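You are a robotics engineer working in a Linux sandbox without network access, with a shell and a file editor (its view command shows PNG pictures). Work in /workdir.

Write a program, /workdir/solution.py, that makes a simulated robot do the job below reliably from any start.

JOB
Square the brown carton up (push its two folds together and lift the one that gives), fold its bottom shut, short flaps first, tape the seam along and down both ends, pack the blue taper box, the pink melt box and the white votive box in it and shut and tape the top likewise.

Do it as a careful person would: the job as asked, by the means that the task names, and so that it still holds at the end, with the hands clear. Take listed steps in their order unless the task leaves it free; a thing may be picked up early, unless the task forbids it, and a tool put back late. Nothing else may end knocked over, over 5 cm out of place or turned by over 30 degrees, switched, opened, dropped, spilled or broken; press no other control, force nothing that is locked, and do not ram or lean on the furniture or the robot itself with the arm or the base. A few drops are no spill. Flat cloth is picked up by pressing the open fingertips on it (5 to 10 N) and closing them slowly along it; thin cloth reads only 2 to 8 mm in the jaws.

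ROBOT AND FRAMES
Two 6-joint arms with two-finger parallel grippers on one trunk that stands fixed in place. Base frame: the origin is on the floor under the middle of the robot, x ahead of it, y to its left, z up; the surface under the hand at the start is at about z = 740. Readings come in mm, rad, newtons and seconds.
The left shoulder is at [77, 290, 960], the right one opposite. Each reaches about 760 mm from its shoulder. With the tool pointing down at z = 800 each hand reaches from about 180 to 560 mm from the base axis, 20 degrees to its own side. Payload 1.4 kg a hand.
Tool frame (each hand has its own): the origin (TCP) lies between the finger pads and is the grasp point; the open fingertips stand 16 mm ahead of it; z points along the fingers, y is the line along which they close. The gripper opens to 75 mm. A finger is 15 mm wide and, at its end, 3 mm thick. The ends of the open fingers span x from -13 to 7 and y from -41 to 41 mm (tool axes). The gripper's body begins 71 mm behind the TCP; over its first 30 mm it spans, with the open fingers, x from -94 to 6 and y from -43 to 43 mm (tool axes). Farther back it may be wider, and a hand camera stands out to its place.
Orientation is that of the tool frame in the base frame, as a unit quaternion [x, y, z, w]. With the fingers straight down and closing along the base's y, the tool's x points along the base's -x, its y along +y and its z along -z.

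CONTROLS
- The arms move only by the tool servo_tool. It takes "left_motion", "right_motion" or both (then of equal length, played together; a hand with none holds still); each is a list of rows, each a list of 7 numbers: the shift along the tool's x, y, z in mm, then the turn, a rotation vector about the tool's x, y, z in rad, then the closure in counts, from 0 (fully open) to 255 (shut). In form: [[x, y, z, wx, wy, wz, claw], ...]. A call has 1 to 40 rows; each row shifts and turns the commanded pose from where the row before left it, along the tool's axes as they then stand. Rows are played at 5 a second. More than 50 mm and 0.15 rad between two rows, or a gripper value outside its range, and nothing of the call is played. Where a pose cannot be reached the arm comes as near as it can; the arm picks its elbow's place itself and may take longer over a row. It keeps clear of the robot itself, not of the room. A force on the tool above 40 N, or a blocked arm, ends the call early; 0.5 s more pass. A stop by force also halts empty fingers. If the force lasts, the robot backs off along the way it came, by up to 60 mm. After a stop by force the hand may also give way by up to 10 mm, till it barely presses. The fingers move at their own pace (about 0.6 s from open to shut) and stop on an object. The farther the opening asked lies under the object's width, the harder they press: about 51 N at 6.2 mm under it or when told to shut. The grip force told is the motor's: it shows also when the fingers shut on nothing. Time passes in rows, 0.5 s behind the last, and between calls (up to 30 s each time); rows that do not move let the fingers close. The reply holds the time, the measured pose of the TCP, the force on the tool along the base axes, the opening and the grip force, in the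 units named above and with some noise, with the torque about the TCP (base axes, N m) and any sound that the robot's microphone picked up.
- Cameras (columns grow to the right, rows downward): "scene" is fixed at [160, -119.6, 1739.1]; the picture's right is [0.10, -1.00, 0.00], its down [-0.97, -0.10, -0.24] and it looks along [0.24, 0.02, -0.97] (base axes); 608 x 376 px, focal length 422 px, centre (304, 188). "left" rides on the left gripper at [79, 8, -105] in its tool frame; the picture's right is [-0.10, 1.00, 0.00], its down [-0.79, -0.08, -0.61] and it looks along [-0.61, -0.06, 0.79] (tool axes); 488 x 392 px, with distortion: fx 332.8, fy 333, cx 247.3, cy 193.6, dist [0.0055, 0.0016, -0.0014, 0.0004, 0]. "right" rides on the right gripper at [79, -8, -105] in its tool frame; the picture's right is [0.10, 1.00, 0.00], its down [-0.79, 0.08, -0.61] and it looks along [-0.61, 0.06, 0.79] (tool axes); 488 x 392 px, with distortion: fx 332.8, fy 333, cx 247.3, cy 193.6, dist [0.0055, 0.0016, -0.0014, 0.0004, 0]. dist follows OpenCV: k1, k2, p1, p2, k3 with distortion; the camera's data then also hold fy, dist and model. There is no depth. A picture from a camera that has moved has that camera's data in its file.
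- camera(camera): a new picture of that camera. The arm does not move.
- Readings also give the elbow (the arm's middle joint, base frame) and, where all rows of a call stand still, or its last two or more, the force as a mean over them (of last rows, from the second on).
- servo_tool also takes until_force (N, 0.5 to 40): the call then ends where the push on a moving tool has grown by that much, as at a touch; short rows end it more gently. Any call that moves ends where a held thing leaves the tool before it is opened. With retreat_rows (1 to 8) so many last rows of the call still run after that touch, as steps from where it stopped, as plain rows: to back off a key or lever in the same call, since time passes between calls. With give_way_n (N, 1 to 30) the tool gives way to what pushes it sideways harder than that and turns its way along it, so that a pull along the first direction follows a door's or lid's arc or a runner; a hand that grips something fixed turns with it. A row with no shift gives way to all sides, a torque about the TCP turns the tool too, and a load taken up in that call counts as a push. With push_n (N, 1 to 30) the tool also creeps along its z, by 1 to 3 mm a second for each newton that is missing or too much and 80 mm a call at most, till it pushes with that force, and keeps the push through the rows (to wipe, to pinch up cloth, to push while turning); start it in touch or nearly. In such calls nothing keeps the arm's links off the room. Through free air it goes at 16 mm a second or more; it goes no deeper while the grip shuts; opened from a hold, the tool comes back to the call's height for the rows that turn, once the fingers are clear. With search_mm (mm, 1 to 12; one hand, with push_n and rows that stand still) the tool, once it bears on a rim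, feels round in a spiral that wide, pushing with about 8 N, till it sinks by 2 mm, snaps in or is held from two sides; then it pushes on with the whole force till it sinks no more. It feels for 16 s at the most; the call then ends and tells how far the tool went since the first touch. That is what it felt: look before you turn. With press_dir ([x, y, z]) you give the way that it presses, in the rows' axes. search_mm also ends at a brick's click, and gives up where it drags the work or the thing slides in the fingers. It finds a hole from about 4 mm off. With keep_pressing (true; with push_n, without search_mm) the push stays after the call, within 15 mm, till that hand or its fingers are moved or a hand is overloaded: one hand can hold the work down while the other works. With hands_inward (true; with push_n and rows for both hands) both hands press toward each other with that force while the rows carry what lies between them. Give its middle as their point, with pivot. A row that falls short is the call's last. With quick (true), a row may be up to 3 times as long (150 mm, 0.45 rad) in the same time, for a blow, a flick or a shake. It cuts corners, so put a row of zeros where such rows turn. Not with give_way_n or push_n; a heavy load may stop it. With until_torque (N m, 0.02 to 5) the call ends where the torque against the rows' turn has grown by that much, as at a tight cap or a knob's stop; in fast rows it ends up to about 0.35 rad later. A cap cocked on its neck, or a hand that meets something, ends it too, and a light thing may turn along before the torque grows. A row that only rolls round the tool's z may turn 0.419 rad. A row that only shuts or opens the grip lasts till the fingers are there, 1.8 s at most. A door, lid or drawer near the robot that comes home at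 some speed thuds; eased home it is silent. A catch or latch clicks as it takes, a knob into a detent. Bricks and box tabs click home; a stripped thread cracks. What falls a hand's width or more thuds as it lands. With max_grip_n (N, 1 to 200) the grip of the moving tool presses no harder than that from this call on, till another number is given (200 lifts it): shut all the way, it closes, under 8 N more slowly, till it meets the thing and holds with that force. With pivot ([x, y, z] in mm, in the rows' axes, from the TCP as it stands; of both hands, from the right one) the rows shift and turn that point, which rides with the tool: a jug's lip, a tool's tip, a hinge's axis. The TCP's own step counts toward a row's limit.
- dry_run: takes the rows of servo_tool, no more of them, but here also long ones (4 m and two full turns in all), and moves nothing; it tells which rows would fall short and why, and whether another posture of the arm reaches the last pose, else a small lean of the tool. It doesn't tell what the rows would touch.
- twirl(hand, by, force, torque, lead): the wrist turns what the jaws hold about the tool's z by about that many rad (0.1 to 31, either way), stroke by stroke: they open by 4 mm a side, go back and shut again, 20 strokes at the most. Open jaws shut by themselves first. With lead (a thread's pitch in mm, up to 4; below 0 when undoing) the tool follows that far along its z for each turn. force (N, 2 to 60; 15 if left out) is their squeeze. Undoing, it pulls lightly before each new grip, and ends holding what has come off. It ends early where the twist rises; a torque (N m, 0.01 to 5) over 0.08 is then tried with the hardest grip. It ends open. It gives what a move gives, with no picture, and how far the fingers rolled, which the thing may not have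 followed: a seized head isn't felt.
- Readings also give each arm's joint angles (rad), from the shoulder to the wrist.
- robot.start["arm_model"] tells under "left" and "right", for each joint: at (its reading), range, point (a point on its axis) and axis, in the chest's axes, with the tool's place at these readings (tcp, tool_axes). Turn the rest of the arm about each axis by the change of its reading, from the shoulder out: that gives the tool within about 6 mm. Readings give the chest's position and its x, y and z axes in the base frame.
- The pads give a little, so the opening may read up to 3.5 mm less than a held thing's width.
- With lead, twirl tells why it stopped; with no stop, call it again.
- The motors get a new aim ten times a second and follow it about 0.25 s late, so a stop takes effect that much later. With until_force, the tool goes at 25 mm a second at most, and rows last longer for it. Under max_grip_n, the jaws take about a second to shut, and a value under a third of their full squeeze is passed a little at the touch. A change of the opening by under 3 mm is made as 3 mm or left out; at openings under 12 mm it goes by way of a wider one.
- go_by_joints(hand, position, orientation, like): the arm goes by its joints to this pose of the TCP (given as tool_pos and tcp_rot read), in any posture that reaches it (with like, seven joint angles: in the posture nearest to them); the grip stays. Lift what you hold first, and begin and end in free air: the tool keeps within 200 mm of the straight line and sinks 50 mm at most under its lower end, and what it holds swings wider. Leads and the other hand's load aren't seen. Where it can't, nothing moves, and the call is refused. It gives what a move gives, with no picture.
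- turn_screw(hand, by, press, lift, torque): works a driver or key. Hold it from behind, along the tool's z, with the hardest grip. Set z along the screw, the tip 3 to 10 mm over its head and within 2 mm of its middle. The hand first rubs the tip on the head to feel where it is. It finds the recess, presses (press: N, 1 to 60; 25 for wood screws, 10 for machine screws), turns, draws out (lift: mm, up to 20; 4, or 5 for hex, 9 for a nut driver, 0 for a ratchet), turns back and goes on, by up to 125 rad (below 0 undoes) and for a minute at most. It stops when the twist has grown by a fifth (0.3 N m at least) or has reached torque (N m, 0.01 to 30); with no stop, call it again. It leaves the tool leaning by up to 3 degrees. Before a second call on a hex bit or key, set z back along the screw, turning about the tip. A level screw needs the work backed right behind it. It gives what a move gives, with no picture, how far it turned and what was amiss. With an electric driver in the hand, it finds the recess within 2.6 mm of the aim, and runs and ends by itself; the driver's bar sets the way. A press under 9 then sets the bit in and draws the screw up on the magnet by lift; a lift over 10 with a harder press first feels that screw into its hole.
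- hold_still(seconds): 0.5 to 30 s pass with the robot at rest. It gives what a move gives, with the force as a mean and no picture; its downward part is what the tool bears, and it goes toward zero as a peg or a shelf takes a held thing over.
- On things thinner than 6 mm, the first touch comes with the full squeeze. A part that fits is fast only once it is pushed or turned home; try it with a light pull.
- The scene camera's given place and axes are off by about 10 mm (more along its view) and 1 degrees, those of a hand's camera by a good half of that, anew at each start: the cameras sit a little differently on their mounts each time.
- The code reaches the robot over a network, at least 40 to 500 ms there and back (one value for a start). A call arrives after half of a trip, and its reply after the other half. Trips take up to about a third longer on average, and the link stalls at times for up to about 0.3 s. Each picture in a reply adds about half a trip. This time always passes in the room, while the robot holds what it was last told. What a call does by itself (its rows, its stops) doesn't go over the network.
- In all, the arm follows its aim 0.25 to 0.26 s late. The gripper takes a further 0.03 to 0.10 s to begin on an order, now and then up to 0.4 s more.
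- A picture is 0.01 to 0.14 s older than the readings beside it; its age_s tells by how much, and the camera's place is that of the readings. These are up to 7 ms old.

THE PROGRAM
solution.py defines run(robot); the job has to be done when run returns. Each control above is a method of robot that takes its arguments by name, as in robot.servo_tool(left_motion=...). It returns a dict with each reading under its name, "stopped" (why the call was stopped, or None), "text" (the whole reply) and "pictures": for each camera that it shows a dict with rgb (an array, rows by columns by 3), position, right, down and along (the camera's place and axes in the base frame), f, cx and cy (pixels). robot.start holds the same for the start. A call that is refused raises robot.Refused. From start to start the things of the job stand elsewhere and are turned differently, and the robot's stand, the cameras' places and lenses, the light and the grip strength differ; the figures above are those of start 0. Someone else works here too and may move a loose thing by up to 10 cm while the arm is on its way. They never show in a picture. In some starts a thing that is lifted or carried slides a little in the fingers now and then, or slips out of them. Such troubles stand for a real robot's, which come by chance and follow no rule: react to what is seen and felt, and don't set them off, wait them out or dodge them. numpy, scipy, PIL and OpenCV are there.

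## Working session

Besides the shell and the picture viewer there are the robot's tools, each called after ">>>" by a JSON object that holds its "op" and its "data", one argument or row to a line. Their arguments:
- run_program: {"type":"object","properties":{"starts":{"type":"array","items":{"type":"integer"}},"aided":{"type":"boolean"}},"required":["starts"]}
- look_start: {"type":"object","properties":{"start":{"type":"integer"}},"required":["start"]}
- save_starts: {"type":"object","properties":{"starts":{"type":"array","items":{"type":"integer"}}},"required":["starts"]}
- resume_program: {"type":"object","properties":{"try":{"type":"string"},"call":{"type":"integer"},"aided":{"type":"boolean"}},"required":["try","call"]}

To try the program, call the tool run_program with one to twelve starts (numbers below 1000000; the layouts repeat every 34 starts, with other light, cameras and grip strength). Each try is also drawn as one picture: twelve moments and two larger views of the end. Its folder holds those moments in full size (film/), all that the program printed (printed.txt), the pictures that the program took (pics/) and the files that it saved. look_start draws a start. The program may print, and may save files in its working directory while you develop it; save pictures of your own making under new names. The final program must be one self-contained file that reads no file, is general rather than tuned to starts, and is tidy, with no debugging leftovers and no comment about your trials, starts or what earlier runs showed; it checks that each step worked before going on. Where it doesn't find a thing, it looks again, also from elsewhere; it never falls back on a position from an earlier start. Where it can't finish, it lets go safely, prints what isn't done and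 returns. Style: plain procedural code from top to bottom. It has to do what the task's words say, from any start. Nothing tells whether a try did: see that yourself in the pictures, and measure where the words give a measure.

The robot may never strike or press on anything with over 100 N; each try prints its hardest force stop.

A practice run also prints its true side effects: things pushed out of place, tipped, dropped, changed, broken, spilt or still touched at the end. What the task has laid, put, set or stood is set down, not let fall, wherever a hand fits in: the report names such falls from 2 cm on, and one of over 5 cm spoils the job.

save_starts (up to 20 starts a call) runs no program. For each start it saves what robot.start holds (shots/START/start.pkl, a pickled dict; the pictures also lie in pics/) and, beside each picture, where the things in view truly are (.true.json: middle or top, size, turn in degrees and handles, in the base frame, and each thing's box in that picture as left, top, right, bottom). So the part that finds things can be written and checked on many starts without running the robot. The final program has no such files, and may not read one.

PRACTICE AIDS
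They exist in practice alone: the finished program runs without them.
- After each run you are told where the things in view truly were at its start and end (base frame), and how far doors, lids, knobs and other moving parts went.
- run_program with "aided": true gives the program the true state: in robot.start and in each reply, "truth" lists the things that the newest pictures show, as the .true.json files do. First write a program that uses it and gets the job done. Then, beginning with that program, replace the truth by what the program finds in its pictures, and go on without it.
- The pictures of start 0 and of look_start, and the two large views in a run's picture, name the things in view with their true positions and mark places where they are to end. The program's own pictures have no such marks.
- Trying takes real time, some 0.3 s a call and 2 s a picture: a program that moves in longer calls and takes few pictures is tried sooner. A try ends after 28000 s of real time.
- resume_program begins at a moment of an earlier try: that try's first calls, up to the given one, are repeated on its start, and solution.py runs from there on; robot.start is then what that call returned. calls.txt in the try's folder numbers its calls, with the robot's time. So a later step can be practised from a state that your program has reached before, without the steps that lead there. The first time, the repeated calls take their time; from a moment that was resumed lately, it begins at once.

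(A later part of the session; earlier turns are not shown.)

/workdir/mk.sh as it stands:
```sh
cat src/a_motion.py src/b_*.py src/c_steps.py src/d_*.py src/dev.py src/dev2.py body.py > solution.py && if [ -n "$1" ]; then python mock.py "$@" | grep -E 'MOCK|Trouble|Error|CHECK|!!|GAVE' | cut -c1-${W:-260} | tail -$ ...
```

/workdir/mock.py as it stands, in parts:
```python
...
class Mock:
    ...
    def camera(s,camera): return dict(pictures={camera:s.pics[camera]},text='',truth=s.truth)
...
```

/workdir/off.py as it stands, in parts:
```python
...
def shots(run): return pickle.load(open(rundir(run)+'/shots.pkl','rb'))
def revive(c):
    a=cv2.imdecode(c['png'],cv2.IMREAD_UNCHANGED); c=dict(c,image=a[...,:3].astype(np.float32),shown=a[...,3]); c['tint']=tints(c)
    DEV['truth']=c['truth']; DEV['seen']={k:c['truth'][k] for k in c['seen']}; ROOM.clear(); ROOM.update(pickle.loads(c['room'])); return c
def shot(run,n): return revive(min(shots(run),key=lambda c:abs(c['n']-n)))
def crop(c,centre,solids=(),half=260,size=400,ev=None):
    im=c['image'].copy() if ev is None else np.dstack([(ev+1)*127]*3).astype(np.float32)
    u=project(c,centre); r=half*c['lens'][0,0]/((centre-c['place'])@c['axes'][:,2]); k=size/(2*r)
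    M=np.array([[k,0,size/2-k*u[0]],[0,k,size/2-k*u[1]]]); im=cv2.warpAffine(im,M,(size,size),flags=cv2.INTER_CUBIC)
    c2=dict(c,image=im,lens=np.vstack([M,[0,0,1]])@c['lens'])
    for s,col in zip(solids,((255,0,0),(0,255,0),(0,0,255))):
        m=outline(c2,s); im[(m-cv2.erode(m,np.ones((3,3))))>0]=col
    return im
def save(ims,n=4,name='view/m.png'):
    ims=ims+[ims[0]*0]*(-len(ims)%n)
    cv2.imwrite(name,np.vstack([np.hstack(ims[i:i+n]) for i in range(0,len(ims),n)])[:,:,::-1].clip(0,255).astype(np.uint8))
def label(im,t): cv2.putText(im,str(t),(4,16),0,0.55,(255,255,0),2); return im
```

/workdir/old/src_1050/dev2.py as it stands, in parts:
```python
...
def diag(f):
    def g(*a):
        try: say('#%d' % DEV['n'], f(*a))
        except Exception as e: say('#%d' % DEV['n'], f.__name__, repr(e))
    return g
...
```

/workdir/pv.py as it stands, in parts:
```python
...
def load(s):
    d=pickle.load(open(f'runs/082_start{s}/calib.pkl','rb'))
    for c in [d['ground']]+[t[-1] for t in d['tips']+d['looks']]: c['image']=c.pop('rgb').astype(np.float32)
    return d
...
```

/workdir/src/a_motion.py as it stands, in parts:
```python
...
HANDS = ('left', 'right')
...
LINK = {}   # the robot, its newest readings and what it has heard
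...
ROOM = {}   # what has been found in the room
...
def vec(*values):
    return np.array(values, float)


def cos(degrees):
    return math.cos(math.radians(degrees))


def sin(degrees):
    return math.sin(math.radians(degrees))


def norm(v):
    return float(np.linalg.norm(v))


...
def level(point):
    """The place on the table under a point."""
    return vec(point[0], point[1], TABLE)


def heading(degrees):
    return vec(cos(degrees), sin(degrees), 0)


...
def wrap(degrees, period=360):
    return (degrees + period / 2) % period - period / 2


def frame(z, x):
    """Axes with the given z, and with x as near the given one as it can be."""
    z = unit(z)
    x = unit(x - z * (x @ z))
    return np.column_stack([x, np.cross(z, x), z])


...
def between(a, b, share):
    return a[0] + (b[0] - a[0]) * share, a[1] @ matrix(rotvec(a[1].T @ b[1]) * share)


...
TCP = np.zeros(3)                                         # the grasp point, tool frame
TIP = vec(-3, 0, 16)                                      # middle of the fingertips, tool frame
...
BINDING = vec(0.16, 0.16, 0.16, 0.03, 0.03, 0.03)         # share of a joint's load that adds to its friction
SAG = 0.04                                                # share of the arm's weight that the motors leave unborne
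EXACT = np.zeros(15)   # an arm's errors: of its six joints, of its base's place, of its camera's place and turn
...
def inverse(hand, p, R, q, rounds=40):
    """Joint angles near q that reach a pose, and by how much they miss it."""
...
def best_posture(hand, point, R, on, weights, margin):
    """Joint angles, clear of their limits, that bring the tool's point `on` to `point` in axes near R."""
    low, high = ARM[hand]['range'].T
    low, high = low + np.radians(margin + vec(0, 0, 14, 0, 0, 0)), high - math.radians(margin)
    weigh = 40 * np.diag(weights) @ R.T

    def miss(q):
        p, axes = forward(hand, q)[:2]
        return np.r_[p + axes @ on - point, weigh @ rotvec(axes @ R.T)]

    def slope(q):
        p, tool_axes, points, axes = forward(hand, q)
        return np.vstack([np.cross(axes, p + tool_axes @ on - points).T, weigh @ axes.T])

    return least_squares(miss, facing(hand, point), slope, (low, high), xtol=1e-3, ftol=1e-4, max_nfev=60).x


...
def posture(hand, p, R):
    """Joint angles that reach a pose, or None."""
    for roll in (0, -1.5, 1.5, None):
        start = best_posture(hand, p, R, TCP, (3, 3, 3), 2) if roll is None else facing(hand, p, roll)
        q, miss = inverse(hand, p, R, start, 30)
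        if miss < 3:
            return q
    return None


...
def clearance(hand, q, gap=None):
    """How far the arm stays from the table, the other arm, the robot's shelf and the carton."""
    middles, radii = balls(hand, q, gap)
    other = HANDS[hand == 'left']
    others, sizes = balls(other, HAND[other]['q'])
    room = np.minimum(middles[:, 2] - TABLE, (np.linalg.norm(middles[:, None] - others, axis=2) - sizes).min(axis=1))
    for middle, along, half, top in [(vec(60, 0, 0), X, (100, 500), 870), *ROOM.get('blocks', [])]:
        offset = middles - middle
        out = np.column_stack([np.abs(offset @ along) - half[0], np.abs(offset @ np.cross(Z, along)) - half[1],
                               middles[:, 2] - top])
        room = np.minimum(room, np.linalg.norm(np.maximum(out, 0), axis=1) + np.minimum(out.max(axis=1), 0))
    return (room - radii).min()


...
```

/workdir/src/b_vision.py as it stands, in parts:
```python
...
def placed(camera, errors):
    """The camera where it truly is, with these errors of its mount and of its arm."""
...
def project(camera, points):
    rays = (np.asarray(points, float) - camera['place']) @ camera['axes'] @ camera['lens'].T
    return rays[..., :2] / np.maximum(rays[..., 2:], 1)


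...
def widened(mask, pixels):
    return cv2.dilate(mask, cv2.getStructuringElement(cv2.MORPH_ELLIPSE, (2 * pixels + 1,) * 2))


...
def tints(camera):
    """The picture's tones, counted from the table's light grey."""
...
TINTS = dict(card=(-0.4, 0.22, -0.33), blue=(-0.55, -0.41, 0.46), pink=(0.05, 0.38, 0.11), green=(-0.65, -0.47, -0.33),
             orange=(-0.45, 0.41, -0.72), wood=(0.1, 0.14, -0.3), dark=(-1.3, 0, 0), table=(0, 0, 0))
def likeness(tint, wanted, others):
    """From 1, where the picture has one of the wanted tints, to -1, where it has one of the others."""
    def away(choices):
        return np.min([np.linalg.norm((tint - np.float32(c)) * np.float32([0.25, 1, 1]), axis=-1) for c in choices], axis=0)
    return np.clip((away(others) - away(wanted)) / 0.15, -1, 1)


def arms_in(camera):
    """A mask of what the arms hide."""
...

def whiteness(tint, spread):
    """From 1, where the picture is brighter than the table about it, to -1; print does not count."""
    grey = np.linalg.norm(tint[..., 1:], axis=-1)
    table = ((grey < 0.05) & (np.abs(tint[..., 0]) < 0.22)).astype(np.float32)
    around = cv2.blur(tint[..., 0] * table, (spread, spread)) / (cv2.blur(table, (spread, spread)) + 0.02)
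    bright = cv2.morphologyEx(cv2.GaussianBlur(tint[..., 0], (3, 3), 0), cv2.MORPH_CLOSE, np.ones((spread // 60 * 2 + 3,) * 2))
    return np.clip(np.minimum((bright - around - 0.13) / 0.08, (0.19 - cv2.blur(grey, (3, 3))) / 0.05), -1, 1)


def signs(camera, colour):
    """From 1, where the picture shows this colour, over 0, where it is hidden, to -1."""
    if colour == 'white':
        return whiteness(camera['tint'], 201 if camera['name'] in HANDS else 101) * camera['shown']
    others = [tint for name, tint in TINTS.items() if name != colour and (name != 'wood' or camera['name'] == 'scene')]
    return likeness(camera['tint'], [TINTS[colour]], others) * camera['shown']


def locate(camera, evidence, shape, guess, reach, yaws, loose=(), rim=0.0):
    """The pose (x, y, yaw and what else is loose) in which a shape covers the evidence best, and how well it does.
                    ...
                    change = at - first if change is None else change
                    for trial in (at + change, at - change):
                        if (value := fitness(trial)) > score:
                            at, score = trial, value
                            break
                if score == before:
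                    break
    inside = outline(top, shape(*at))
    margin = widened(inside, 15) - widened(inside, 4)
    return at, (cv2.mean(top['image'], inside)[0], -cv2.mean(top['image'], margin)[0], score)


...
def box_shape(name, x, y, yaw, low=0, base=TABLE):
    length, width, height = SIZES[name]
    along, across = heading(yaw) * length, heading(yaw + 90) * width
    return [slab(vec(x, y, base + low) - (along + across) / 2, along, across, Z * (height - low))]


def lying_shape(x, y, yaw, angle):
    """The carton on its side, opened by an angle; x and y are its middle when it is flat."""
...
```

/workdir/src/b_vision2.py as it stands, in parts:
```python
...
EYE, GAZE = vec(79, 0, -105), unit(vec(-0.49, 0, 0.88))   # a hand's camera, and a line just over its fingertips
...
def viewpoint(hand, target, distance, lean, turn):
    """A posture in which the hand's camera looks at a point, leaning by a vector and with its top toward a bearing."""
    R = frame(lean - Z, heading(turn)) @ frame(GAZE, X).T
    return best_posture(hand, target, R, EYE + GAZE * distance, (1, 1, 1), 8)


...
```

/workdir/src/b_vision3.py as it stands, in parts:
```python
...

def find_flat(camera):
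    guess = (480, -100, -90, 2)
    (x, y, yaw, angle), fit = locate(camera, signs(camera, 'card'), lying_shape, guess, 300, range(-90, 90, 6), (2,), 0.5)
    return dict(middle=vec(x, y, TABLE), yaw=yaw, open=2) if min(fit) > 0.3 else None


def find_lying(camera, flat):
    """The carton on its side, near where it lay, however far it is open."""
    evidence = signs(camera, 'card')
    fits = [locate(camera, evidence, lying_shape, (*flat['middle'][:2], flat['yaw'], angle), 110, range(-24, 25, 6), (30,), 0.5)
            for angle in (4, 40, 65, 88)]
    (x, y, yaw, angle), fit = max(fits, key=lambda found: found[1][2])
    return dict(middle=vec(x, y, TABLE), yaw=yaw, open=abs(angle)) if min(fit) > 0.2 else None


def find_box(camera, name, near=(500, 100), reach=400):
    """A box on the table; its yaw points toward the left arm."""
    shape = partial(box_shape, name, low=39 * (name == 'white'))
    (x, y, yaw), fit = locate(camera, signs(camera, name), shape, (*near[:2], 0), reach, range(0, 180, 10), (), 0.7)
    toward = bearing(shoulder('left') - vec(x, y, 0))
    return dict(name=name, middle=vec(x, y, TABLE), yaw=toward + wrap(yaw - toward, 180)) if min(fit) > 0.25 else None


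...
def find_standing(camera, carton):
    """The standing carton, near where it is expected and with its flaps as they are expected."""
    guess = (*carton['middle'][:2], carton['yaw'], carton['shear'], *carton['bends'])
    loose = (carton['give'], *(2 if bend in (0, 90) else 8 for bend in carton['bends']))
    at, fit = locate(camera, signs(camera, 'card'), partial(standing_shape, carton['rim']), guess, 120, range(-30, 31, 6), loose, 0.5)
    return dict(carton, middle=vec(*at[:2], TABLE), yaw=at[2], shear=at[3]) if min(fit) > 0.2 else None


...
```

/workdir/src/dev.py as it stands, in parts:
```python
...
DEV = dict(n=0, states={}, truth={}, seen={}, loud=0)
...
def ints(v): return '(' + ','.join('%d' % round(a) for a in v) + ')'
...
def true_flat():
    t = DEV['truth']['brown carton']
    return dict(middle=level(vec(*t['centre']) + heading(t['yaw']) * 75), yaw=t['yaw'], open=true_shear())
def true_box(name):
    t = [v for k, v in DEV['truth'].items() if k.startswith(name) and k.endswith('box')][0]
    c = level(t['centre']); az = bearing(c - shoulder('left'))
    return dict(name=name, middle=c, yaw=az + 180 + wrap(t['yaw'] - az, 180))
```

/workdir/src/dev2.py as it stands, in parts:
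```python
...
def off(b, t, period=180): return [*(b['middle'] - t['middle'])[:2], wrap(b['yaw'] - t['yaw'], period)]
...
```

```bash
cd /workdir; mkdir -p old/src_1150 && cp src/* old/src_1150/; cat t42.py; cat off.py; cat pr.sh; nproc
```

```text
exec(open('off.py').read())
for cx,cy in ((425,-50),(465,-50),(425,0),(465,0)):
  for h in HANDS:
    out='%d %d %s '%(cx,cy,h[0]); q=None
    for up,tilt,roll in ((135,25,0),(106,9,0),(175,9,0),(175,9,45),(175,9,90),(175,9,135),(175,9,180),(100,11,180),(70,15,180),(125,25,180)):
        outward=Y if h=='left' else -Y; tip=vec(cx,cy,740+up)+outward*81.5
        R=frame(-outward*cos(tilt)-Z*sin(tilt),Z*sin(roll)-X*cos(roll)); p=tip-R@TIP
        if q is None: q=posture(h,p,R)
        else:
            for s in np.linspace(0,1,12): q,m=inverse(h,*between(last,(p,R),s),q)
        last=p,R; P,r=balls(h,q,0); low=(P[:,2]-r)[8:].min()-740
        out+=' %s%s'%(ints(np.degrees(q[2:])),'!%d'%m if roll and m>1 else '') if up not in (135,) and roll not in (45,135) else ''
    print(out)
"""offline use of the sources"""
import pickle,glob,os

for f in sorted(glob.glob('/workdir/src/[a-d]_*.py'))+['/workdir/src/dev.py','/workdir/src/dev2.py']: exec(open(f).read())
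class Rb:
    start=pickle.load(open('/workdir/shots/18/start.pkl','rb')); Refused=KeyError
    def go_by_joints(**k): return dict(text='')
begin(Rb)
def states(run): return pickle.load(open(glob.glob('/workdir/runs/%s*'%run)[0]+'/states.pkl','rb'))['states']
def at_call(run,n):
    st=states(run); H,room,now,DEV['truth']=pickle.loads(st[max(k for k in st if k<=n)]); DEV['seen']=DEV['truth']
    HAND.update(H); ROOM.update(room); LINK['now']=now
say=print
def rundir(run): return glob.glob('/workdir/runs/%s'%run)[0] if glob.glob('/workdir/runs/%s'%run) else glob.glob('/workdir/runs/%s*'%run)[0]
def states(run): return pickle.load(open(rundir(run)+'/states.pkl','rb'))['states']
def shots(run): return pickle.load(open(rundir(run)+'/shots.pkl','rb'))
def revive(c):
    a=cv2.imdecode(c['png'],cv2.IMREAD_UNCHANGED); c=dict(c,image=a[...,:3].astype(np.float32),shown=a[...,3]); c['tint']=tints(c)
    DEV['truth']=c['truth']; DEV['seen']={k:c['truth'][k] for k in c['seen']}; ROOM.clear(); ROOM.update(pickle.loads(c['room'])); return c
def shot(run,n): return revive(min(shots(run),key=lambda c:abs(c['n']-n)))
def crop(c,centre,solids=(),half=260,size=400,ev=None):
    im=c['image'].copy() if ev is None else np.dstack([(ev+1)*127]*3).astype(np.float32)
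    u=project(c,centre); r=half*c['lens'][0,0]/((centre-c['place'])@c['axes'][:,2]); k=size/(2*r)
    M=np.array([[k,0,size/2-k*u[0]],[0,k,size/2-k*u[1]]]); im=cv2.warpAffine(im,M,(size,size),flags=cv2.INTER_CUBIC)
    c2=dict(c,image=im,lens=np.vstack([M,[0,0,1]])@c['lens'])
    for s,col in zip(solids,((255,0,0),(0,255,0),(0,0,255))):
        m=outline(c2,s); im[(m-cv2.erode(m,np.ones((3,3))))>0]=col
    return im
def save(ims,n=4,name='view/m.png'):
    ims=ims+[ims[0]*0]*(-len(ims)%n)
    cv2.imwrite(name,np.vstack([np.hstack(ims[i:i+n]) for i in range(0,len(ims),n)])[:,:,::-1].clip(0,255).astype(np.uint8))
def label(im,t): cv2.putText(im,str(t),(4,16),0,0.55,(255,255,0),2); return im
for d in $(ls -d runs/$1 2>/dev/null || ls -d runs/$1*); do echo "--- $d"; cat $d/diag.txt $d/printed.txt | sed -E 's/ [bflr]bf=(89|90)//g; s/ [lr]w=(89|90)//g; s/ t90//g; s/ t0//g; s/ \(the readings are from after the stop\)//; s/; the commanded pose is now the measured one//' | grep -E "${G:-.}" | grep -vE "${V:-^$}" | cut -c1-${W:-170}; done
2
```

```bash
cd /workdir; python t42.py | cut -c1-200; python - <<'E'
import re
def sub(f,a,b,n=1):
    s=open(f).read(); assert s.count(a)>=1,(f,a); open(f,'w').write(s.replace(a,b) if n==0 else s.replace(a,b,n))
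A='src/a_motion.py'
sub(A,"""    low, high = low + np.radians(margin + vec(0, 0, 14, 0, 0, 0)), high - math.radians(margin)
    weigh = 40 * np.diag(weights) @ R.T
""","""    low, high = low + math.radians(margin), high - math.radians(margin)
    low[2] = ELBOW
    weigh = 6 * np.diag(weights) @ R.T
""")
sub(A,"SAG = 0.04 ","ELBOW = 0.52                                              # the least bend at which the arm still follows well, rad\nSAG = 0.04 ")
sub(A,"best_posture(hand, p, R, TCP, (3, 3, 3), 2)","best_posture(hand, p, R, TCP, (20, 20, 20), 2)")
sub(A,"xtol=1e-3, ftol=1e-4, max_nfev=60","xtol=1e-4, ftol=1e-5, max_nfev=80")
sub(A,"(np.linalg.norm(middles[:, None] - others, axis=2) - sizes).min(axis=1))","(np.linalg.norm(middles[:, None] - others, axis=2) - sizes - 20).min(axis=1))")
sub('src/b_vision2.py',"EYE + GAZE * distance, (1, 1, 1), 8)","EYE + GAZE * distance, (7, 7, 7), 8)")
V='src/b_vision.py'
sub(V,"""    margin = widened(inside, 15) - widened(inside, 4)
    return at, (cv2.mean(top['image'], inside)[0], -cv2.mean(top['image'], margin)[0], score)""",
"""    border, margin = inside * widened(1 - inside, 15), widened(inside, 15) - widened(inside, 4)
    return at, (cv2.mean(top['image'], border)[0], -cv2.mean(top['image'], margin)[0], score * (1000 / step / top['lens'][0, 0]) ** 2)""")
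sub(V,'''def signs(camera, colour):
    """From 1, where the picture shows this colour, over 0, where it is hidden, to -1."""
    if colour == 'white':
        return whiteness(camera['tint'], 201 if camera['name'] in HANDS else 101) * camera['shown']
    others = [tint for name, tint in TINTS.items() if name != colour and (name != 'wood' or camera['name'] == 'scene')]
    return likeness(camera['tint'], [TINTS[colour]], others) * camera['shown']
''','''def signs(camera, *colours):
    """From 1, where the picture shows one of these colours, over 0, where it is hidden, to -1."""
    others = [tint for name, tint in TINTS.items() if name not in colours and (name != 'wood' or camera['name'] == 'scene')]
    return likeness(camera['tint'], [TINTS[name] for name in colours], others) * camera['shown']
''')
sub(V,'''def whiteness(tint, spread):
    """From 1, where the picture is brighter than the table about it, to -1; print does not count."""
''','''def whiteness(camera, lighter):
    """From 1, where the picture is brighter than the table about it, to -1; that may be lighter than elsewhere."""
    tint, spread = camera['tint'] - np.float32([lighter, 0, 0]), 201 if camera['name'] in HANDS else 101
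''')
sub(V,"(0.19 - cv2.blur(grey, (3, 3))) / 0.05), -1, 1)","(0.19 - cv2.blur(grey, (3, 3))) / 0.05), -1, 1) * camera['shown']")
W='src/b_vision3.py'
sub(W,"""    (x, y, yaw), fit = locate(camera, signs(camera, name), shape, (*near[:2], 0), reach, range(0, 180, 10), (), 0.7)
""","""    evidences = [whiteness(camera, lighter) for lighter in (0, 0.12, 0.24)] if name == 'white' else [signs(camera, name)]
    (x, y, yaw), fit = best_of(locate(camera, evidence, shape, (*near[:2], 0), reach, range(0, 180, 10), (), 0.7) for evidence in evidences)
""")
sub(W,"""    fits = [locate(camera, evidence, lying_shape, (*flat['middle'][:2], flat['yaw'], angle), 110, range(-24, 25, 6), (30,), 0.5)
            for angle in (4, 40, 65, 88)]
    (x, y, yaw, angle), fit = max(fits, key=lambda found: found[1][2])
""","""    (x, y, yaw, angle), fit = best_of(locate(camera, evidence, lying_shape, (*flat['middle'][:2], flat['yaw'], angle), 110,
                                             range(-24, 25, 6), (30,), 0.5) for angle in (4, 40, 65, 88))
""")
sub(W,"def find_flat(camera):","def best_of(fits):\n    return max(fits, key=lambda found: found[1][2])\n\n\ndef find_flat(camera):")
sub(W,"locate(camera, signs(camera, 'card'), partial(standing_shape","locate(camera, signs(camera, 'card', 'orange'), partial(standing_shape")
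E
cat > t50.py <<'E'
exec(open('off.py').read())
import sys
# re-run all finders on run shots
run=sys.argv[1]; kinds=sys.argv[2].split(',')
for d in sorted(glob.glob('runs/%s_start*'%run)):
    r=d.split('/')[-1]; out=[]
    say=lambda *a,**k: out.append(' '.join(map(str,a)))
    for c in shots(r):
        by=c['by']; 
        if 'lying' in kinds and 'seek_lying' in by:
            c=revive(c); DEV['n']=c['n']; find_lying(c,ROOM['flat'])
        elif 'white' in kinds and 'take_box' in by and c['name']=='left' and 'seek' not in by:
            c=revive(c); DEV['n']=c['n']
            t=true_box('white'); u=project(c,t['middle'])
            if norm(c['reading'][1][:2]-t['middle'][:2])<90: find_box(c,'white',ROOM['white']['middle'],110)
        elif 'standing' in kinds and 'seek_standing' in by and c['name']=='scene':
            c=revive(c); DEV['n']=c['n']; find_standing(c,ROOM['carton'])
    print(r); [print('  ',o) for o in out]
E
python t50.py 090 lying,white | sed -E 's/ s lying//' | awk '{ if ($1 ~ /^090/) printf "\n%s", $0; else if ($0 ~ /white/ || $0 !~ /,[0-9]\) err/) printf " |%s", $0}' | sed -E 's/ +/ /g'
```

```text
425 -50 l  (112,-35,15,54) (112,-23,15,54) (124,-37,15,117)!98 (137,-57,16,117)!427 (132,-60,17,117)!408 (132,-51,20,117)!380 (135,-16,29,117)!341
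425 -50 r  (92,44,9,-10) (91,55,9,-10) (103,50,9,73) (118,47,9,117)!166 (120,30,11,117)!179 (122,21,15,117)!195 (125,29,25,117)!219
465 -50 l  (99,-24,14,52) (100,-14,14,52) (112,-28,14,117)!88 (127,-45,15,117)!416 (123,-48,16,117)!397 (122,-38,19,117)!369 (124,-6,28,117)!332
465 -50 r  (78,51,9,-9) (76,61,9,-9) (90,55,9,74) (107,51,9,117)!172 (110,35,11,117)!183 (111,26,15,117)!198 (114,33,25,117)!219
425 0 l  (108,-7,10,31) (107,5,10,31) (120,-6,10,117)!8 (137,-18,10,117)!335 (134,-26,12,117)!321 (132,-21,16,117)!303 (132,5,26,117)!285
425 0 r  (108,-7,10,31) (108,5,10,31) (120,-6,10,117)!8 (137,-19,10,117)!336 (134,-27,12,117)!321 (132,-22,16,117)!303 (132,5,26,117)!286
465 0 l  (95,3,10,29) (94,14,10,29) (107,3,10,117) (126,-9,10,117)!325 (124,-15,12,117)!312 (121,-11,16,117)!295 (121,12,26,117)!279
465 0 r  (95,3,10,29) (94,14,10,29) (107,3,10,117) (126,-9,10,117)!326 (124,-16,12,117)!313 (121,-11,16,117)!296 (121,12,26,117)!280

090_start0 | #75 l box white (515,59,142) err(-4,4,0) fit(61,95) | #151 (472,-100,-103,84) err(-3,-8,2,4) fit(22,87) | #154 NOT FOUND at(542,-26,-11,-16) fit(17,84) | #165 (422,-113,-171,17) err(-2,0,1,3) fit(48,100) | #168 (422,-113,-171,17) err(-2,0,1,3) fit(46,100) | #171 (422,-113,-171,17) err(-2,0,1,3) fit(47,100) | #174 (422,-113,-171,17) err(-2,0,1,3) fit(48,100) | #177 (422,-113,-171,17) err(-2,0,1,3) fit(47,100) | #180 (422,-113,-171,17) err(-2,0,1,3) fit(46,100) | #183 (422,-113,-171,17) err(-2,0,1,3) fit(48,100)
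090_start12 | #82 l box white (454,-37,191) err(-7,3,1) fit(27,100)
090_start20 | #94 l box white (503,43,153) err(0,3,1) fit(35,93) | #219 (528,-105,-101,84) err(2,-3,0,2) fit(29,98) | #222 (528,-105,-101,84) err(2,-3,0,2) fit(29,99) | #239 (592,-6,-117,17) err(2,-1,1,-1) fit(23,97) | #242 (592,-6,-117,17) err(2,-2,1,-2) fit(26,97) | #260 (498,-95,-92,17) err(2,-2,0,-1) fit(26,97) | #270 (522,-135,-95,17) err(2,-3,0,-1) fit(25,98) | #296 (531,-102,-103,85) err(2,-3,0,2) fit(27,98) | #299 (531,-102,-103,85) err(2,-3,0,2) fit(27,99) | #315 (598,2,-108,17) err(1,-2,0,-2) fit(25,96)
090_start23 | #101 l box white (541,98,142) err(-4,0,0) fit(83,87) | #161 (461,-64,-100,84) err(0,1,0,1) fit(36,100) | #164 (461,-64,-100,84) err(64,47,90,-56) fit(37,85) | #167 (461,-64,-100,84) err(64,47,90,-56) fit(37,85) | #170 (461,-64,-100,84) err(64,47,90,-56) fit(37,85) | #173 (461,-64,-100,84) err(64,47,90,-56) fit(37,85) | #176 (461,-64,-100,84) err(64,47,90,-56) fit(36,85) | #179 (461,-64,-100,84) err(63,47,90,-56) fit(35,85) | #182 (461,-64,-100,84) err(64,47,90,-56) fit(37,85) | #185 (461,-64,-100,84) err(64,47,90,-56) fit(36,85)
090_start26 | #71 l box white (514,77,186) err(-6,2,2) fit(49,100)
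090_start27 | #49 l box white (275,197,97) err(-2,0,0) fit(80,87) | #150 (480,-94,-102,86) err(1,4,0,-2) fit(46,71) | #152 (480,-94,-102,86) err(2,4,0,-2) fit(46,71)
090_start29 | #87 l box NOT FOUND at(498,47,13) fit(12,100) | #134 (533,-125,-93,84) err(1,0,0,0) fit(33,99) | #137 (533,-125,-93,84) err(56,53,89,-63) fit(27,84) | #140 (533,-125,-93,84) err(57,53,89,-63) fit(28,84) | #143 (533,-125,-93,84) err(56,53,89,-63) fit(26,84) | #146 (533,-125,-93,84) err(57,53,89,-63) fit(29,84) | #149 (533,-125,-93,84) err(57,53,89,-63) fit(28,84) | #152 (533,-125,-93,84) err(57,53,89,-63) fit(28,84) | #155 (533,-125,-93,84) err(56,53,89,-63) fit(26,84) | #158 (533,-125,-93,84) err(56,53,89,-64) fit(25,85) | #161 (533,-125,-93,84) err(56,52,89,-64) fit(25,86)
090_start31 | #75 l box white (539,95,150) err(-5,0,0) fit(48,97) | #188 (346,-95,-83,83) err(133,71,-20,-2) fit(22,98) | #191 NOT FOUND at(542,20,-13,-2) fit(12,98) | #202 (346,-95,-83,17) err(77,31,-81,13) fit(50,59) | #205 (346,-95,-83,17) err(70,40,-84,3) fit(52,92) | #208 (346,-95,-83,17) err(71,39,-84,3) fit(51,92) | #211 (346,-95,-83,17) err(71,39,-84,3) fit(51,92) | #214 (346,-95,-83,17) err(71,39,-84,3) fit(51,92) | #217 (346,-95,-83,17) err(71,39,-84,3) fit(51,92) | #220 (346,-95,-83,17) err(71,39,-84,3) fit(51,92)
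090_start33 | #92 l box white (435,15,162) err(-6,2,-1) fit(28,100) | #142 (474,-118,-100,84) err(0,0,0,1) fit(32,88) | #144 (474,-118,-100,84) err(0,0,0,1) fit(32,88) | #405 l box white (309,235,91) err(-4,1,-4) fit(30,41) | #421 l box white (309,235,91) err(-3,4,-1) fit(66,97) | #425 l box NOT FOUND at(279,116,90) fit(85,8) | #429 l box white (309,235,91) err(-3,4,0) fit(63,95) | #433 l box white (309,235,91) err(-3,4,-2) fit(63,93)
090_start4
090_start7 | #58 l box white (558,176,142) err(-5,1,-2) fit(44,92) | #127 (478,-59,-101,84) err(3,-1,0,1) fit(39,100) | #129 (478,-59,-101,84) err(2,0,0,1) fit(39,100)
090_start8 | #45 l box white (368,119,219) err(-2,-1,-1) fit(48,100) | #57 l box white (367,119,218) err(-4,-2,-2) fit(51,100) | #125 (483,-81,-108,83) err(0,3,0,0) fit(34,100) | #128 (483,-81,-108,83) err(69,38,90,-52) fit(39,65) | #131 (483,-81,-108,83) err(69,38,90,-52) fit(39,64) | #134 (483,-81,-108,83) err(69,38,90,-52) fit(39,65) | #137 (483,-81,-108,83) err(69,38,90,-52) fit(39,65) | #140 (483,-81,-108,83) err(69,38,90,-52) fit(39,65) | #143 (483,-81,-108,83) err(69,38,90,-52) fit(39,65) | #146 (483,-81,-108,83) err(69,38,90,-52) fit(39,65) | #149 (483,-81,-108,83) err(69,38,90,-52) fit(39,65) | #152 (483,-81,-108,83) err(69,38,90,-52) fit(39,65)
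```

```bash
cd /workdir; cat > t42.py <<'E'
exec(open('off.py').read())
CAM=np.array([(x,y,16-h) for x,h in ((92,111),(110,134),(92,134),(110,111)) for y in (-22,22)],float)
BODY=np.array([(-96,y,16-h) for h in (65,100) for y in (-28,28)]+[(x,y,16-h) for h in (76,100) for x in (-94,6) for y in (-48,48)],float)
for cx,cy in ((425,-50),(462,-50),(425,-25),(462,0)):
  for h in HANDS:
    out='%d %d %s '%(cx,cy,h[0]); q=None
    for up,tilt,roll in ((135,25,-80),(102,22,-80),(170,10,-80),(170,10,0),(170,10,70),(110,14,75),(76,22,75),(125,25,75)):
        outward=Y if h=='left' else -Y; tip=vec(cx,cy,740+up)+outward*81.5
        R=frame(-outward*cos(tilt)-Z*sin(tilt),Z*sin(roll)-X*cos(roll)); p=tip-R@TIP
        if q is None: q=posture(h,p,R); m=0
        else:
            for s in np.linspace(0,1,12): q,m=inverse(h,*between(last,(p,R),s),q)
        last=p,R; P=np.vstack([p+CAM@R.T,p+BODY@R.T]); k=P[:,2].argmin()
        out+=' %s%s%s'%(ints(np.degrees(q[3:])),'!%d'%m if m>1 else '', '[%d@%d]'%(P[k,2]-740,P[k,1]) if up<110 else '') if up not in (135,125) else ''
    print(out)
t=json.load(open(glob.glob('shots/12/pics/*scene.true.json')[0])) if glob.glob('shots/12/pics/*scene.true.json') else json.load(open(glob.glob('shots/12/**/*scene*true.json',recursive=True)[0]))
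for k in (t if isinstance(t,list) else t['things']):
    if 'carton' not in k['name']: print(k['name'],k.get('centre'),k.get('size'),k.get('foot_top_z'))
E
python t42.py | cut -c1-200
```

```text
425 -50 l  (-3,28,-40)[36@177] (-21,18,-24) (-20,16,52) (-30,16,117)!14 (-26,19,117) (-12,25,105)[10@128]
425 -50 r  (32,22,-73)[36@-277] (49,10,-83) (53,10,-9) (49,10,55) (37,14,63) (30,22,68)[10@-228]
462 -50 l  (4,27,-43)[36@177] (-14,16,-26) (-11,15,49) (-21,15,117)!5 (-16,18,114) (-2,25,103)[10@128]
462 -50 r  (38,22,-74)[36@-277] (54,10,-83) (58,10,-8) (54,10,56) (43,14,64) (36,22,68)[10@-228]
425 -25 l  (3,26,-47)[36@202] (-11,15,-32) (-9,13,42) (-18,13,111) (-15,16,107) (-3,24,97)[10@153]
425 -25 r  (21,23,-63)[36@-252] (24,11,-62) (29,10,11) (24,10,76) (18,14,79) (18,22,78)[10@-203]
462 0 l  (19,24,-56)[36@227] (11,12,-47) (16,11,27) (9,11,94) (9,15,92) (15,22,86)[10@178]
462 0 r  (19,24,-56)[36@-227] (10,12,-47) (15,11,27) (8,11,94) (9,15,92) (15,22,87)[10@-178]
blue taper box [521.0, 78.0, 753.0] [165.0, 48.0, 26.0] [740.0, 766.0]
pink melt box [436.0, -44.0, 757.0] [105.0, 52.0, 34.0] [740.0, 774.0]
white votive box [702.0, -30.0, 760.0] [125.0, 44.0, 40.0] [740.0, 780.0]
pink wax bloom [498.0, 244.0, 766.0] [34.0, 34.0, 39.0] [747.0, 786.0]
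concrete candle trough [578.0, 440.0, 763.0] [250.0, 120.0, 46.0] [740.0, 786.0]
purple wax rosette [498.0, 186.0, 766.0] [38.0, 38.0, 39.0] [747.0, 786.0]
yellow wax bloom [498.0, 636.0, 766.0] [34.0, 34.0, 39.0] [747.0, 786.0]
```

```bash
cd /workdir; cat > t51.py <<'E'
exec(open('off.py').read())
ims=[]
for r,n in (('090_start20',239),('090_start0',151),('090_start29',87),('090_start33',425)):
    c=shot(r,n)
    if c['name']=='scene':
        t=true_flat(); S=[lying_shape(*t['middle'][:2],t['yaw'],t['open'])]; ev=signs(c,'card'); m=t['middle']; h=260
    else:
        t=true_box('white'); S=[box_shape('white',*t['middle'][:2],t['yaw'],39)]; ev=whiteness(c,0); m=t['middle']; h=160
    ims+=[label(crop(c,m,S,h,330),r),crop(c,m,S,h,330,ev)]
save(ims,4)
E
python t51.py
```

```text
(no output)
```

View /workdir/view/m.png

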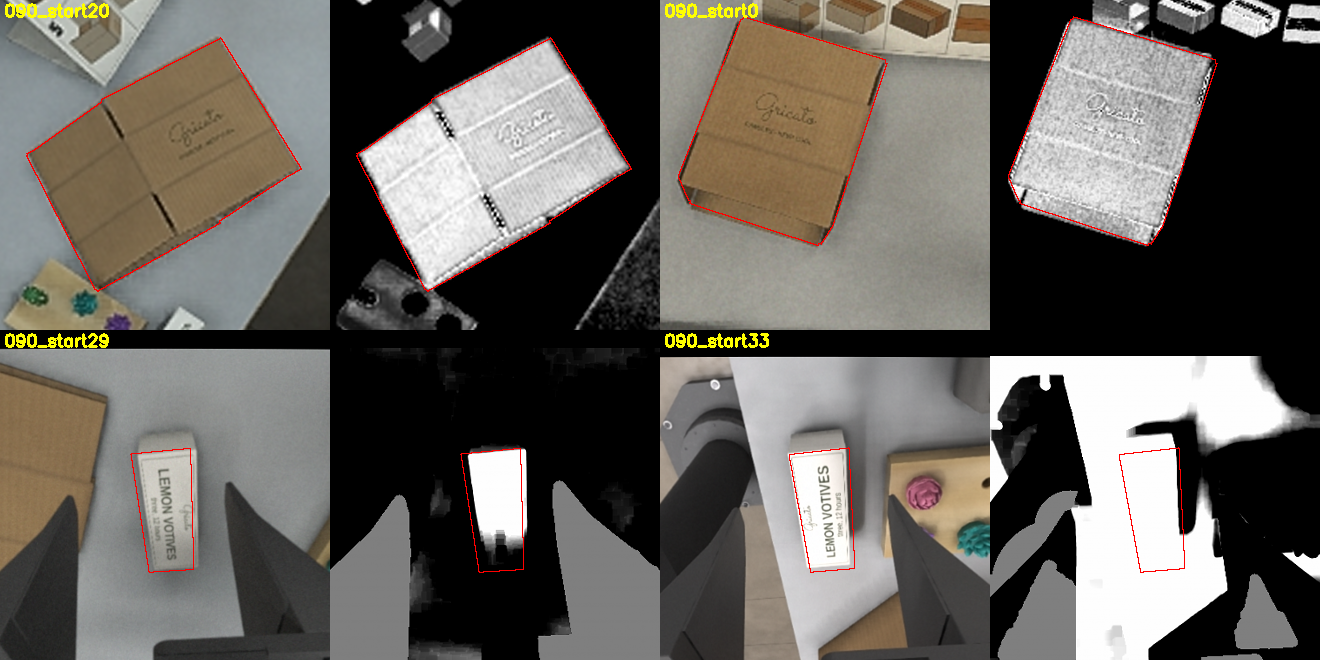

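```bash
cd /workdir; python - <<'E'
def sub(f,a,b,n=1):
    s=open(f).read(); assert s.count(a)>=1,(f,a); open(f,'w').write(s.replace(a,b,n))
V='src/b_vision.py'; s=open(V).read(); i=s.index('def whiteness'); j=s.index('def signs')
open(V,'w').write(s[:i]+'''def whiteness(camera, point):
    """From 1, where the picture is brighter than the grey about it, to -1, for a box near a point; print does not count."""
    scale = camera['lens'][0, 0] / norm(point - camera['place'])
    bright, colour = camera['tint'][..., 0], cv2.blur(np.linalg.norm(camera['tint'][..., 1:], axis=-1), (3, 3))
    bright = cv2.morphologyEx(cv2.GaussianBlur(bright, (3, 3), 0), cv2.MORPH_CLOSE, np.ones((int(4 * scale) * 2 + 3,) * 2))
    grey, window = np.float32((colour < 0.12) & (bright > -0.7)), (int(150 * scale),) * 2
    around = cv2.blur(bright * grey, window) / (cv2.blur(grey, window) + 1e-3)
    return np.clip(np.minimum((bright - around - 0.06) / 0.08, (0.19 - colour) / 0.05), -1, 1) * camera['shown']


'''+s[j:])
W='src/b_vision3.py'
sub(W,"""    evidences = [whiteness(camera, lighter) for lighter in (0, 0.12, 0.24)] if name == 'white' else [signs(camera, name)]
    (x, y, yaw), fit = best_of(locate(camera, evidence, shape, (*near[:2], 0), reach, range(0, 180, 10), (), 0.7) for evidence in evidences)
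""","""    evidence = whiteness(camera, level(near)) if name == 'white' else signs(camera, name)
    (x, y, yaw), fit = locate(camera, evidence, shape, (*near[:2], 0), reach, range(0, 180, 10), (), 0.7)
""")
E
cat > t52.py <<'E'
exec(open('off.py').read())
import sys
def start_cam(s):
    st=pickle.load(open('shots/%d/start.pkl'%s,'rb')); v=st['pictures']['scene']; LINK['now']=st
    c=dict(name='scene',image=np.asarray(v['rgb'],np.float32),lens=np.array([[v['f'],0,v['cx']],[0,v.get('fy',v['f']),v['cy']],[0,0,1]]),given=(vec(*v['position']),np.column_stack([v['right'],v['down'],v['along']])),reading=None)
    c=placed(c,EXACT); c['tint']=tints(c); c['shown']=1-arms_in(c)
    t=json.load(open(glob.glob('shots/%d/**/*scene*true.json'%s,recursive=True)[0])); t=t if isinstance(t,list) else t['things']
    DEV['truth']=DEV['seen']={k['name']:k for k in t}; return c
if __name__=='__main__':
  out=[]; say=lambda *a,**k: out.append(' '.join(map(str,a)).split('white')[-1])
  for d in sorted(glob.glob('runs/090_start*')):
    r=d.split('/')[-1]; out.clear()
    for c in shots(r):
        by=c['by']
        if c['name']=='left' and 'take_box' in by and 'seek' not in by:
            c=revive(c); DEV['n']=c['n']
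            if norm(c['reading'][1][:2]-true_box('white')['middle'][:2])<75: out.append('H'); find_box(c,'white',ROOM['white']['middle'],110)
        elif c['name']=='scene' and 'seek_box' in by and c['n']<60 and not out:
            c=revive(c); DEV['n']=c['n']; find_box(c,'white')
    print(r[4:],''.join(out))
  out.clear()
  for s in range(50):
    c=start_cam(s); b=find_box(c,'white'); t=true_box('white') if 'white votive box' in DEV['truth'] else None
    print(s,(ints(off(b,t)) if b and t else 'NF')+out[-1].split()[-1][3:],end=' ')
E
python t52.py
```

```text
start0  (562,83,116) err(-5,3,1) fit(80,100)H (515,59,142) err(-4,4,0) fit(76,88)
start12  (702,-30,204) err(6,-2,0) fit(77,97)H (454,-37,191) err(-5,3,-1) fit(55,100)
start20  (672,-43,108) err(0,-3,1) fit(67,99)H (503,43,153) err(-3,4,0) fit(61,89)
start23  (541,98,142) err(-2,3,0) fit(84,100)H (541,98,142) err(-4,1,0) fit(87,75)
start26  (514,77,186) err(-2,2,1) fit(88,95)H (514,77,186) err(-6,2,2) fit(64,100)
start27  (275,197,97) err(-2,7,0) fit(94,91)H (275,197,97) err(-2,2,-1) fit(96,45)
start29  (740,101,195) err(-2,1,0) fit(79,100)
start31  (623,120,107) err(-6,4,0) fit(84,97)H (539,95,150) err(-6,0,-1) fit(79,88)
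start33  (543,4,152) err(0,0,0) fit(83,97)H (435,15,162) err(-6,2,-1) fit(68,90)H (309,235,91) err(35,51,-77) fit(27,67)H (309,235,91) err(-4,1,-1) fit(88,32)H#425 l box NOT FOUND at(282,236,90) fit(97,-5)H#429 l box NOT FOUND at(305,236,90) fit(90,20)H (309,235,91) err(-4,2,-1) fit(79,67)
start4  (728,294,238) err(0,4,0) fit(86,100)
start7  (558,176,142) err(2,0,0) fit(80,100)H (558,176,142) err(-4,0,-1) fit(78,75)
start8  (368,119,219) err(-2,1,0) fit(89,100)H (368,119,219) err(-2,-1,-1) fit(79,100)H (367,119,218) err(-4,-1,-1) fit(80,100)
0 (-11,-4,1)(78,98) 1 (-19,0,0)(85,100) 2 (-9,-4,0)(76,100) 3 (-4,-14,0)(84,99) 4 (8,9,0)(87,100) 5 (-4,0,0)(77,88) 6 (-8,-18,-1)(77,99) 7 (17,-18,0)(84,100) 8 (-187,-270,52)(65,66) 9 (-9,3,-1)(83,94) 10 (12,-15,-1)(85,98) 11 (13,-19,0)(89,78) 12 (36,2,0)(79,95) 13 (-29,10,0)(73,99) 14 (14,-7,0)(89,100) 15 (12,2,0)(84,100) 16 (-2,6,1)(80,100) 17 (-6,-2,-1)(82,96) 18 (-18,10,0)(85,96) 19 (-18,-13,0)(82,97) 20 (4,7,1)(63,99) 21 (-10,0,1)(75,100) 22 (-8,10,1)(91,99) 23 NF(65,23) 24 (226,383,11)(77,50) 25 (23,16,1)(94,54) 26 (-20,5,1)(86,95) 27 (503,-24,-59)(62,52) 28 (162,-364,-67)(56,59) 29 (-14,-22,0)(75,100) 30 (0,-28,0)(83,100) 31 (-10,-9,0)(82,97) 32 (16,-6,-1)(86,100) 33 (-10,14,-1)(78,98) 34 (117,-204,-26)(44,59) 35 (348,-46,-60)(68,39) 36 (-11,-10,0)(84,100) 37 (4,-5,0)(91,92) 38 (-33,7,1)(79,96) 39 (-32,3,1)(84,99) 40 (5,-18,0)(76,97) 41 (16,0,1)(84,100) 42 (-198,-40,52)(79,57) 43 (-2,16,0)(85,100) 44 (3,-19,0)(79,99) 45 (-12,4,1)(87,98) 46 (-26,15,2)(88,62) 47 (-15,10,0)(76,98) 48 (-9,-5,0)(83,100) 49 (100,-365,77)(42,53) 
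```

```bash
cd /workdir; cat > t51.py <<'E'
exec(open('off.py').read())
ims=[]
for r,n in (('090_start33',405),('090_start33',421),('090_start33',425),('090_start33',429),('090_start27',49),('090_start29',87)):
    c=shot(r,n)
    t=true_box('white'); S=[box_shape('white',*t['middle'][:2],t['yaw'],39)]; ev=whiteness(c,t['middle']); m=t['middle']; h=160
    ims+=[label(crop(c,m,S,h,260),n),crop(c,m,S,h,260,ev)]
save(ims,6)
E
python t51.py
```

```text
(no output)
```

View /workdir/view/m.png

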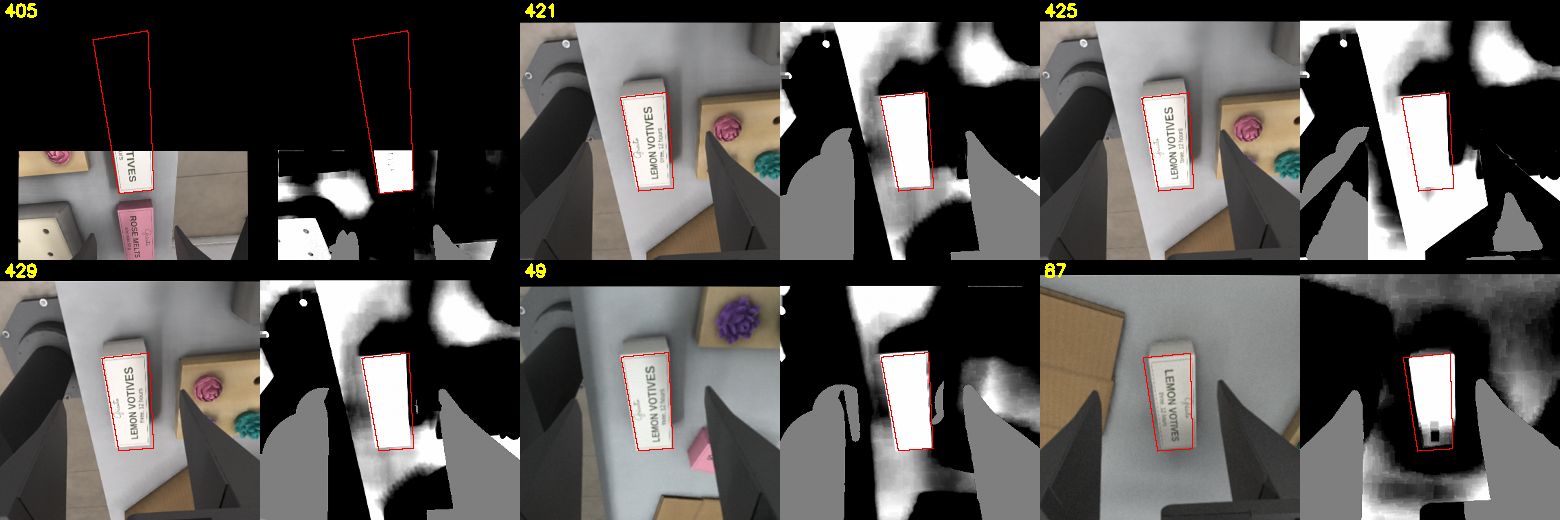

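```bash
cd /workdir; python - <<'E'
def sub(f,a,b,n=1):
    s=open(f).read(); assert s.count(a)>=1,(f,a); open(f,'w').write(s.replace(a,b,n))
sub('src/b_vision.py',"""    grey, window = np.float32((colour < 0.12) & (bright > -0.7)), (int(150 * scale),) * 2
    around = cv2.blur(bright * grey, window) / (cv2.blur(grey, window) + 1e-3)
""","""    around, window = -0.5, (int(170 * scale),) * 2
    for _ in range(4):
        grey = np.float32((colour < 0.12) & (bright > around - 0.22))
        around = cv2.blur(bright * grey, window) / (cv2.blur(grey, window) + 1e-3)
""")
E
python t52.py | cut -c1-1200
cat > t53.py <<'E'
exec(open('t52.py').read().split("if __name__")[0])
say=lambda *a,**k:None
def slit(c,f,sign):
    right,ahead=heading(f['yaw']),heading(f['yaw']+90)
    pts=f['middle']+Z*9+right*(np.arange(-14,15,1.0)[:,None,None]-30*sign)+ahead*np.r_[-115:-60:3,60:115:3][None,:,None]
    prof=cv2.remap(c['tint'][...,0],np.float32(project(c,pts)),None,cv2.INTER_LINEAR).mean(axis=1)
    return np.median(prof)-prof.min()
for s in range(50):
    c=start_cam(s); f=find_flat(c); t=true_flat()
    if not f: print(s,'NF',end=' '); continue
    sg=1 if abs(wrap(f['yaw']-t['yaw']))<90 else -1
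    print(s,'%d/%d'%(100*slit(c,f,sg),100*slit(c,f,-sg)),end=' | ')
E
python t53.py
```

```text
start0  (562,83,116) err(-5,3,1) fit(81,100)H (515,59,142) err(-4,4,0) fit(66,94)
start12  (702,-30,204) err(6,-2,0) fit(78,96)H (454,-37,191) err(-7,3,1) fit(32,100)
start20  (672,-43,108) err(0,-3,1) fit(65,99)H (503,43,153) err(-2,3,1) fit(45,92)
start23  (541,98,142) err(-2,3,0) fit(80,100)H (541,98,142) err(-4,1,0) fit(80,91)
start26  (514,77,186) err(-2,2,1) fit(79,100)H (514,77,186) err(-6,2,2) fit(58,100)
start27  (275,197,97) err(-1,7,0) fit(89,99)H (275,197,97) err(-2,1,1) fit(76,88)
start29  (740,101,195) err(-1,2,0) fit(79,100)
start31  (623,120,107) err(-6,4,0) fit(85,97)H (539,95,150) err(-6,0,0) fit(56,95)
start33  (543,4,152) err(0,0,0) fit(80,99)H (435,15,162) err(-6,2,-1) fit(42,99)H (309,235,91) err(-3,0,-3) fit(30,41)H (309,235,91) err(-2,4,-1) fit(61,100)H (309,235,91) err(-2,4,-2) fit(59,98)H (309,235,91) err(-3,4,-1) fit(58,99)H (309,235,91) err(-4,4,0) fit(58,98)
start4  (728,294,238) err(0,4,0) fit(86,100)
start7  (558,176,142) err(2,0,0) fit(79,100)H (558,176,142) err(-4,1,-2) fit(53,89)
start8  (368,119,219) err(-1,1,0) fit(75,100)H (368,119,219) err(-4,-2,-2) fit(30,100)H (367,119,218) err(-4,-2,-2) fit(25,100)
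0 (-10,-5,0)(69,99) 1 (-18,0,0)(85,100) 2 (-9,-4,0)(73,100) 3 (-4,-14,0)(81,99) 4 (8,9,0)(87,100) 5 (-4,0,0)(75,88) 6 (-8,-18,-1)(68,100) 7 (17,-17,0)(81,100) 8 (-188,-270,51)(61,74) 9 (-9,3,0)(77,98) 10 (12,-14,-1)(85,98) 11 (13,-19,0)(84,96) 12 (36,2,0)(79,95) 13 (-545,253,-13)(78,62) 14 (14,-7,0)(90,100) 15 (12,2,0)(85,100) 16 (-2,5,0)(77,100) 17 (-6,-2,-1)(77,99) 18 (-18,10,0)(79,99) 19 (-18,-13,0)(82,97) 20 (4,7,1)(60,100) 21 (-10,0,1)(65,100) 22 (-9,9,1)(77,99) 23 (-304,-216,-52)(49,36) 24 NF(92,9) 25 (23,16,1)(90,73) 26 (-20,5,1)(78,100) 27 (503,-24,-59)(61,51) 28 (161,-276,-66)(56,50) 29 (-14,-22,0)(75,100) 30 (0,-28,0)(83,100) 31 (-10,-9,0)(79,98) 32 (15,-6,-1)(82,100) 33 (-10,14,-1)(76,100) 34 (117,-112,-26)(32,71) 35 (387,-88,33)(63,52) 36 (-10,-10,0)(82,100) 37 (4,-5,0)(89,96) 38 (-33,7,1)(77,99) 39 (-32,2,1)(77,100) 40 (5,-18,0)(72,100) 41 (16,0,1)(81,100) 42 (-197,-37,51)(85,56) 43 (-1,15,-1)(84,100) 44 (3,-19,0)(80,99) 45 (-12,4,1)(78,100) 46 (-25,16,2)(79,86) 47 (-15,10,0)(74,99) 48 (-8,-5,0)(84,100) 49 (101,-363,77)(44,52) 
0 NF 1 68/1 | Traceback (most recent call last):
  File "/workdir/t53.py", line 9, in <module>
    c=start_cam(s); f=find_flat(c); t=true_flat()
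                                      ~~~~~~~~~^^
  File "<string>", line 103, in true_flat
KeyError: 'brown carton'
```

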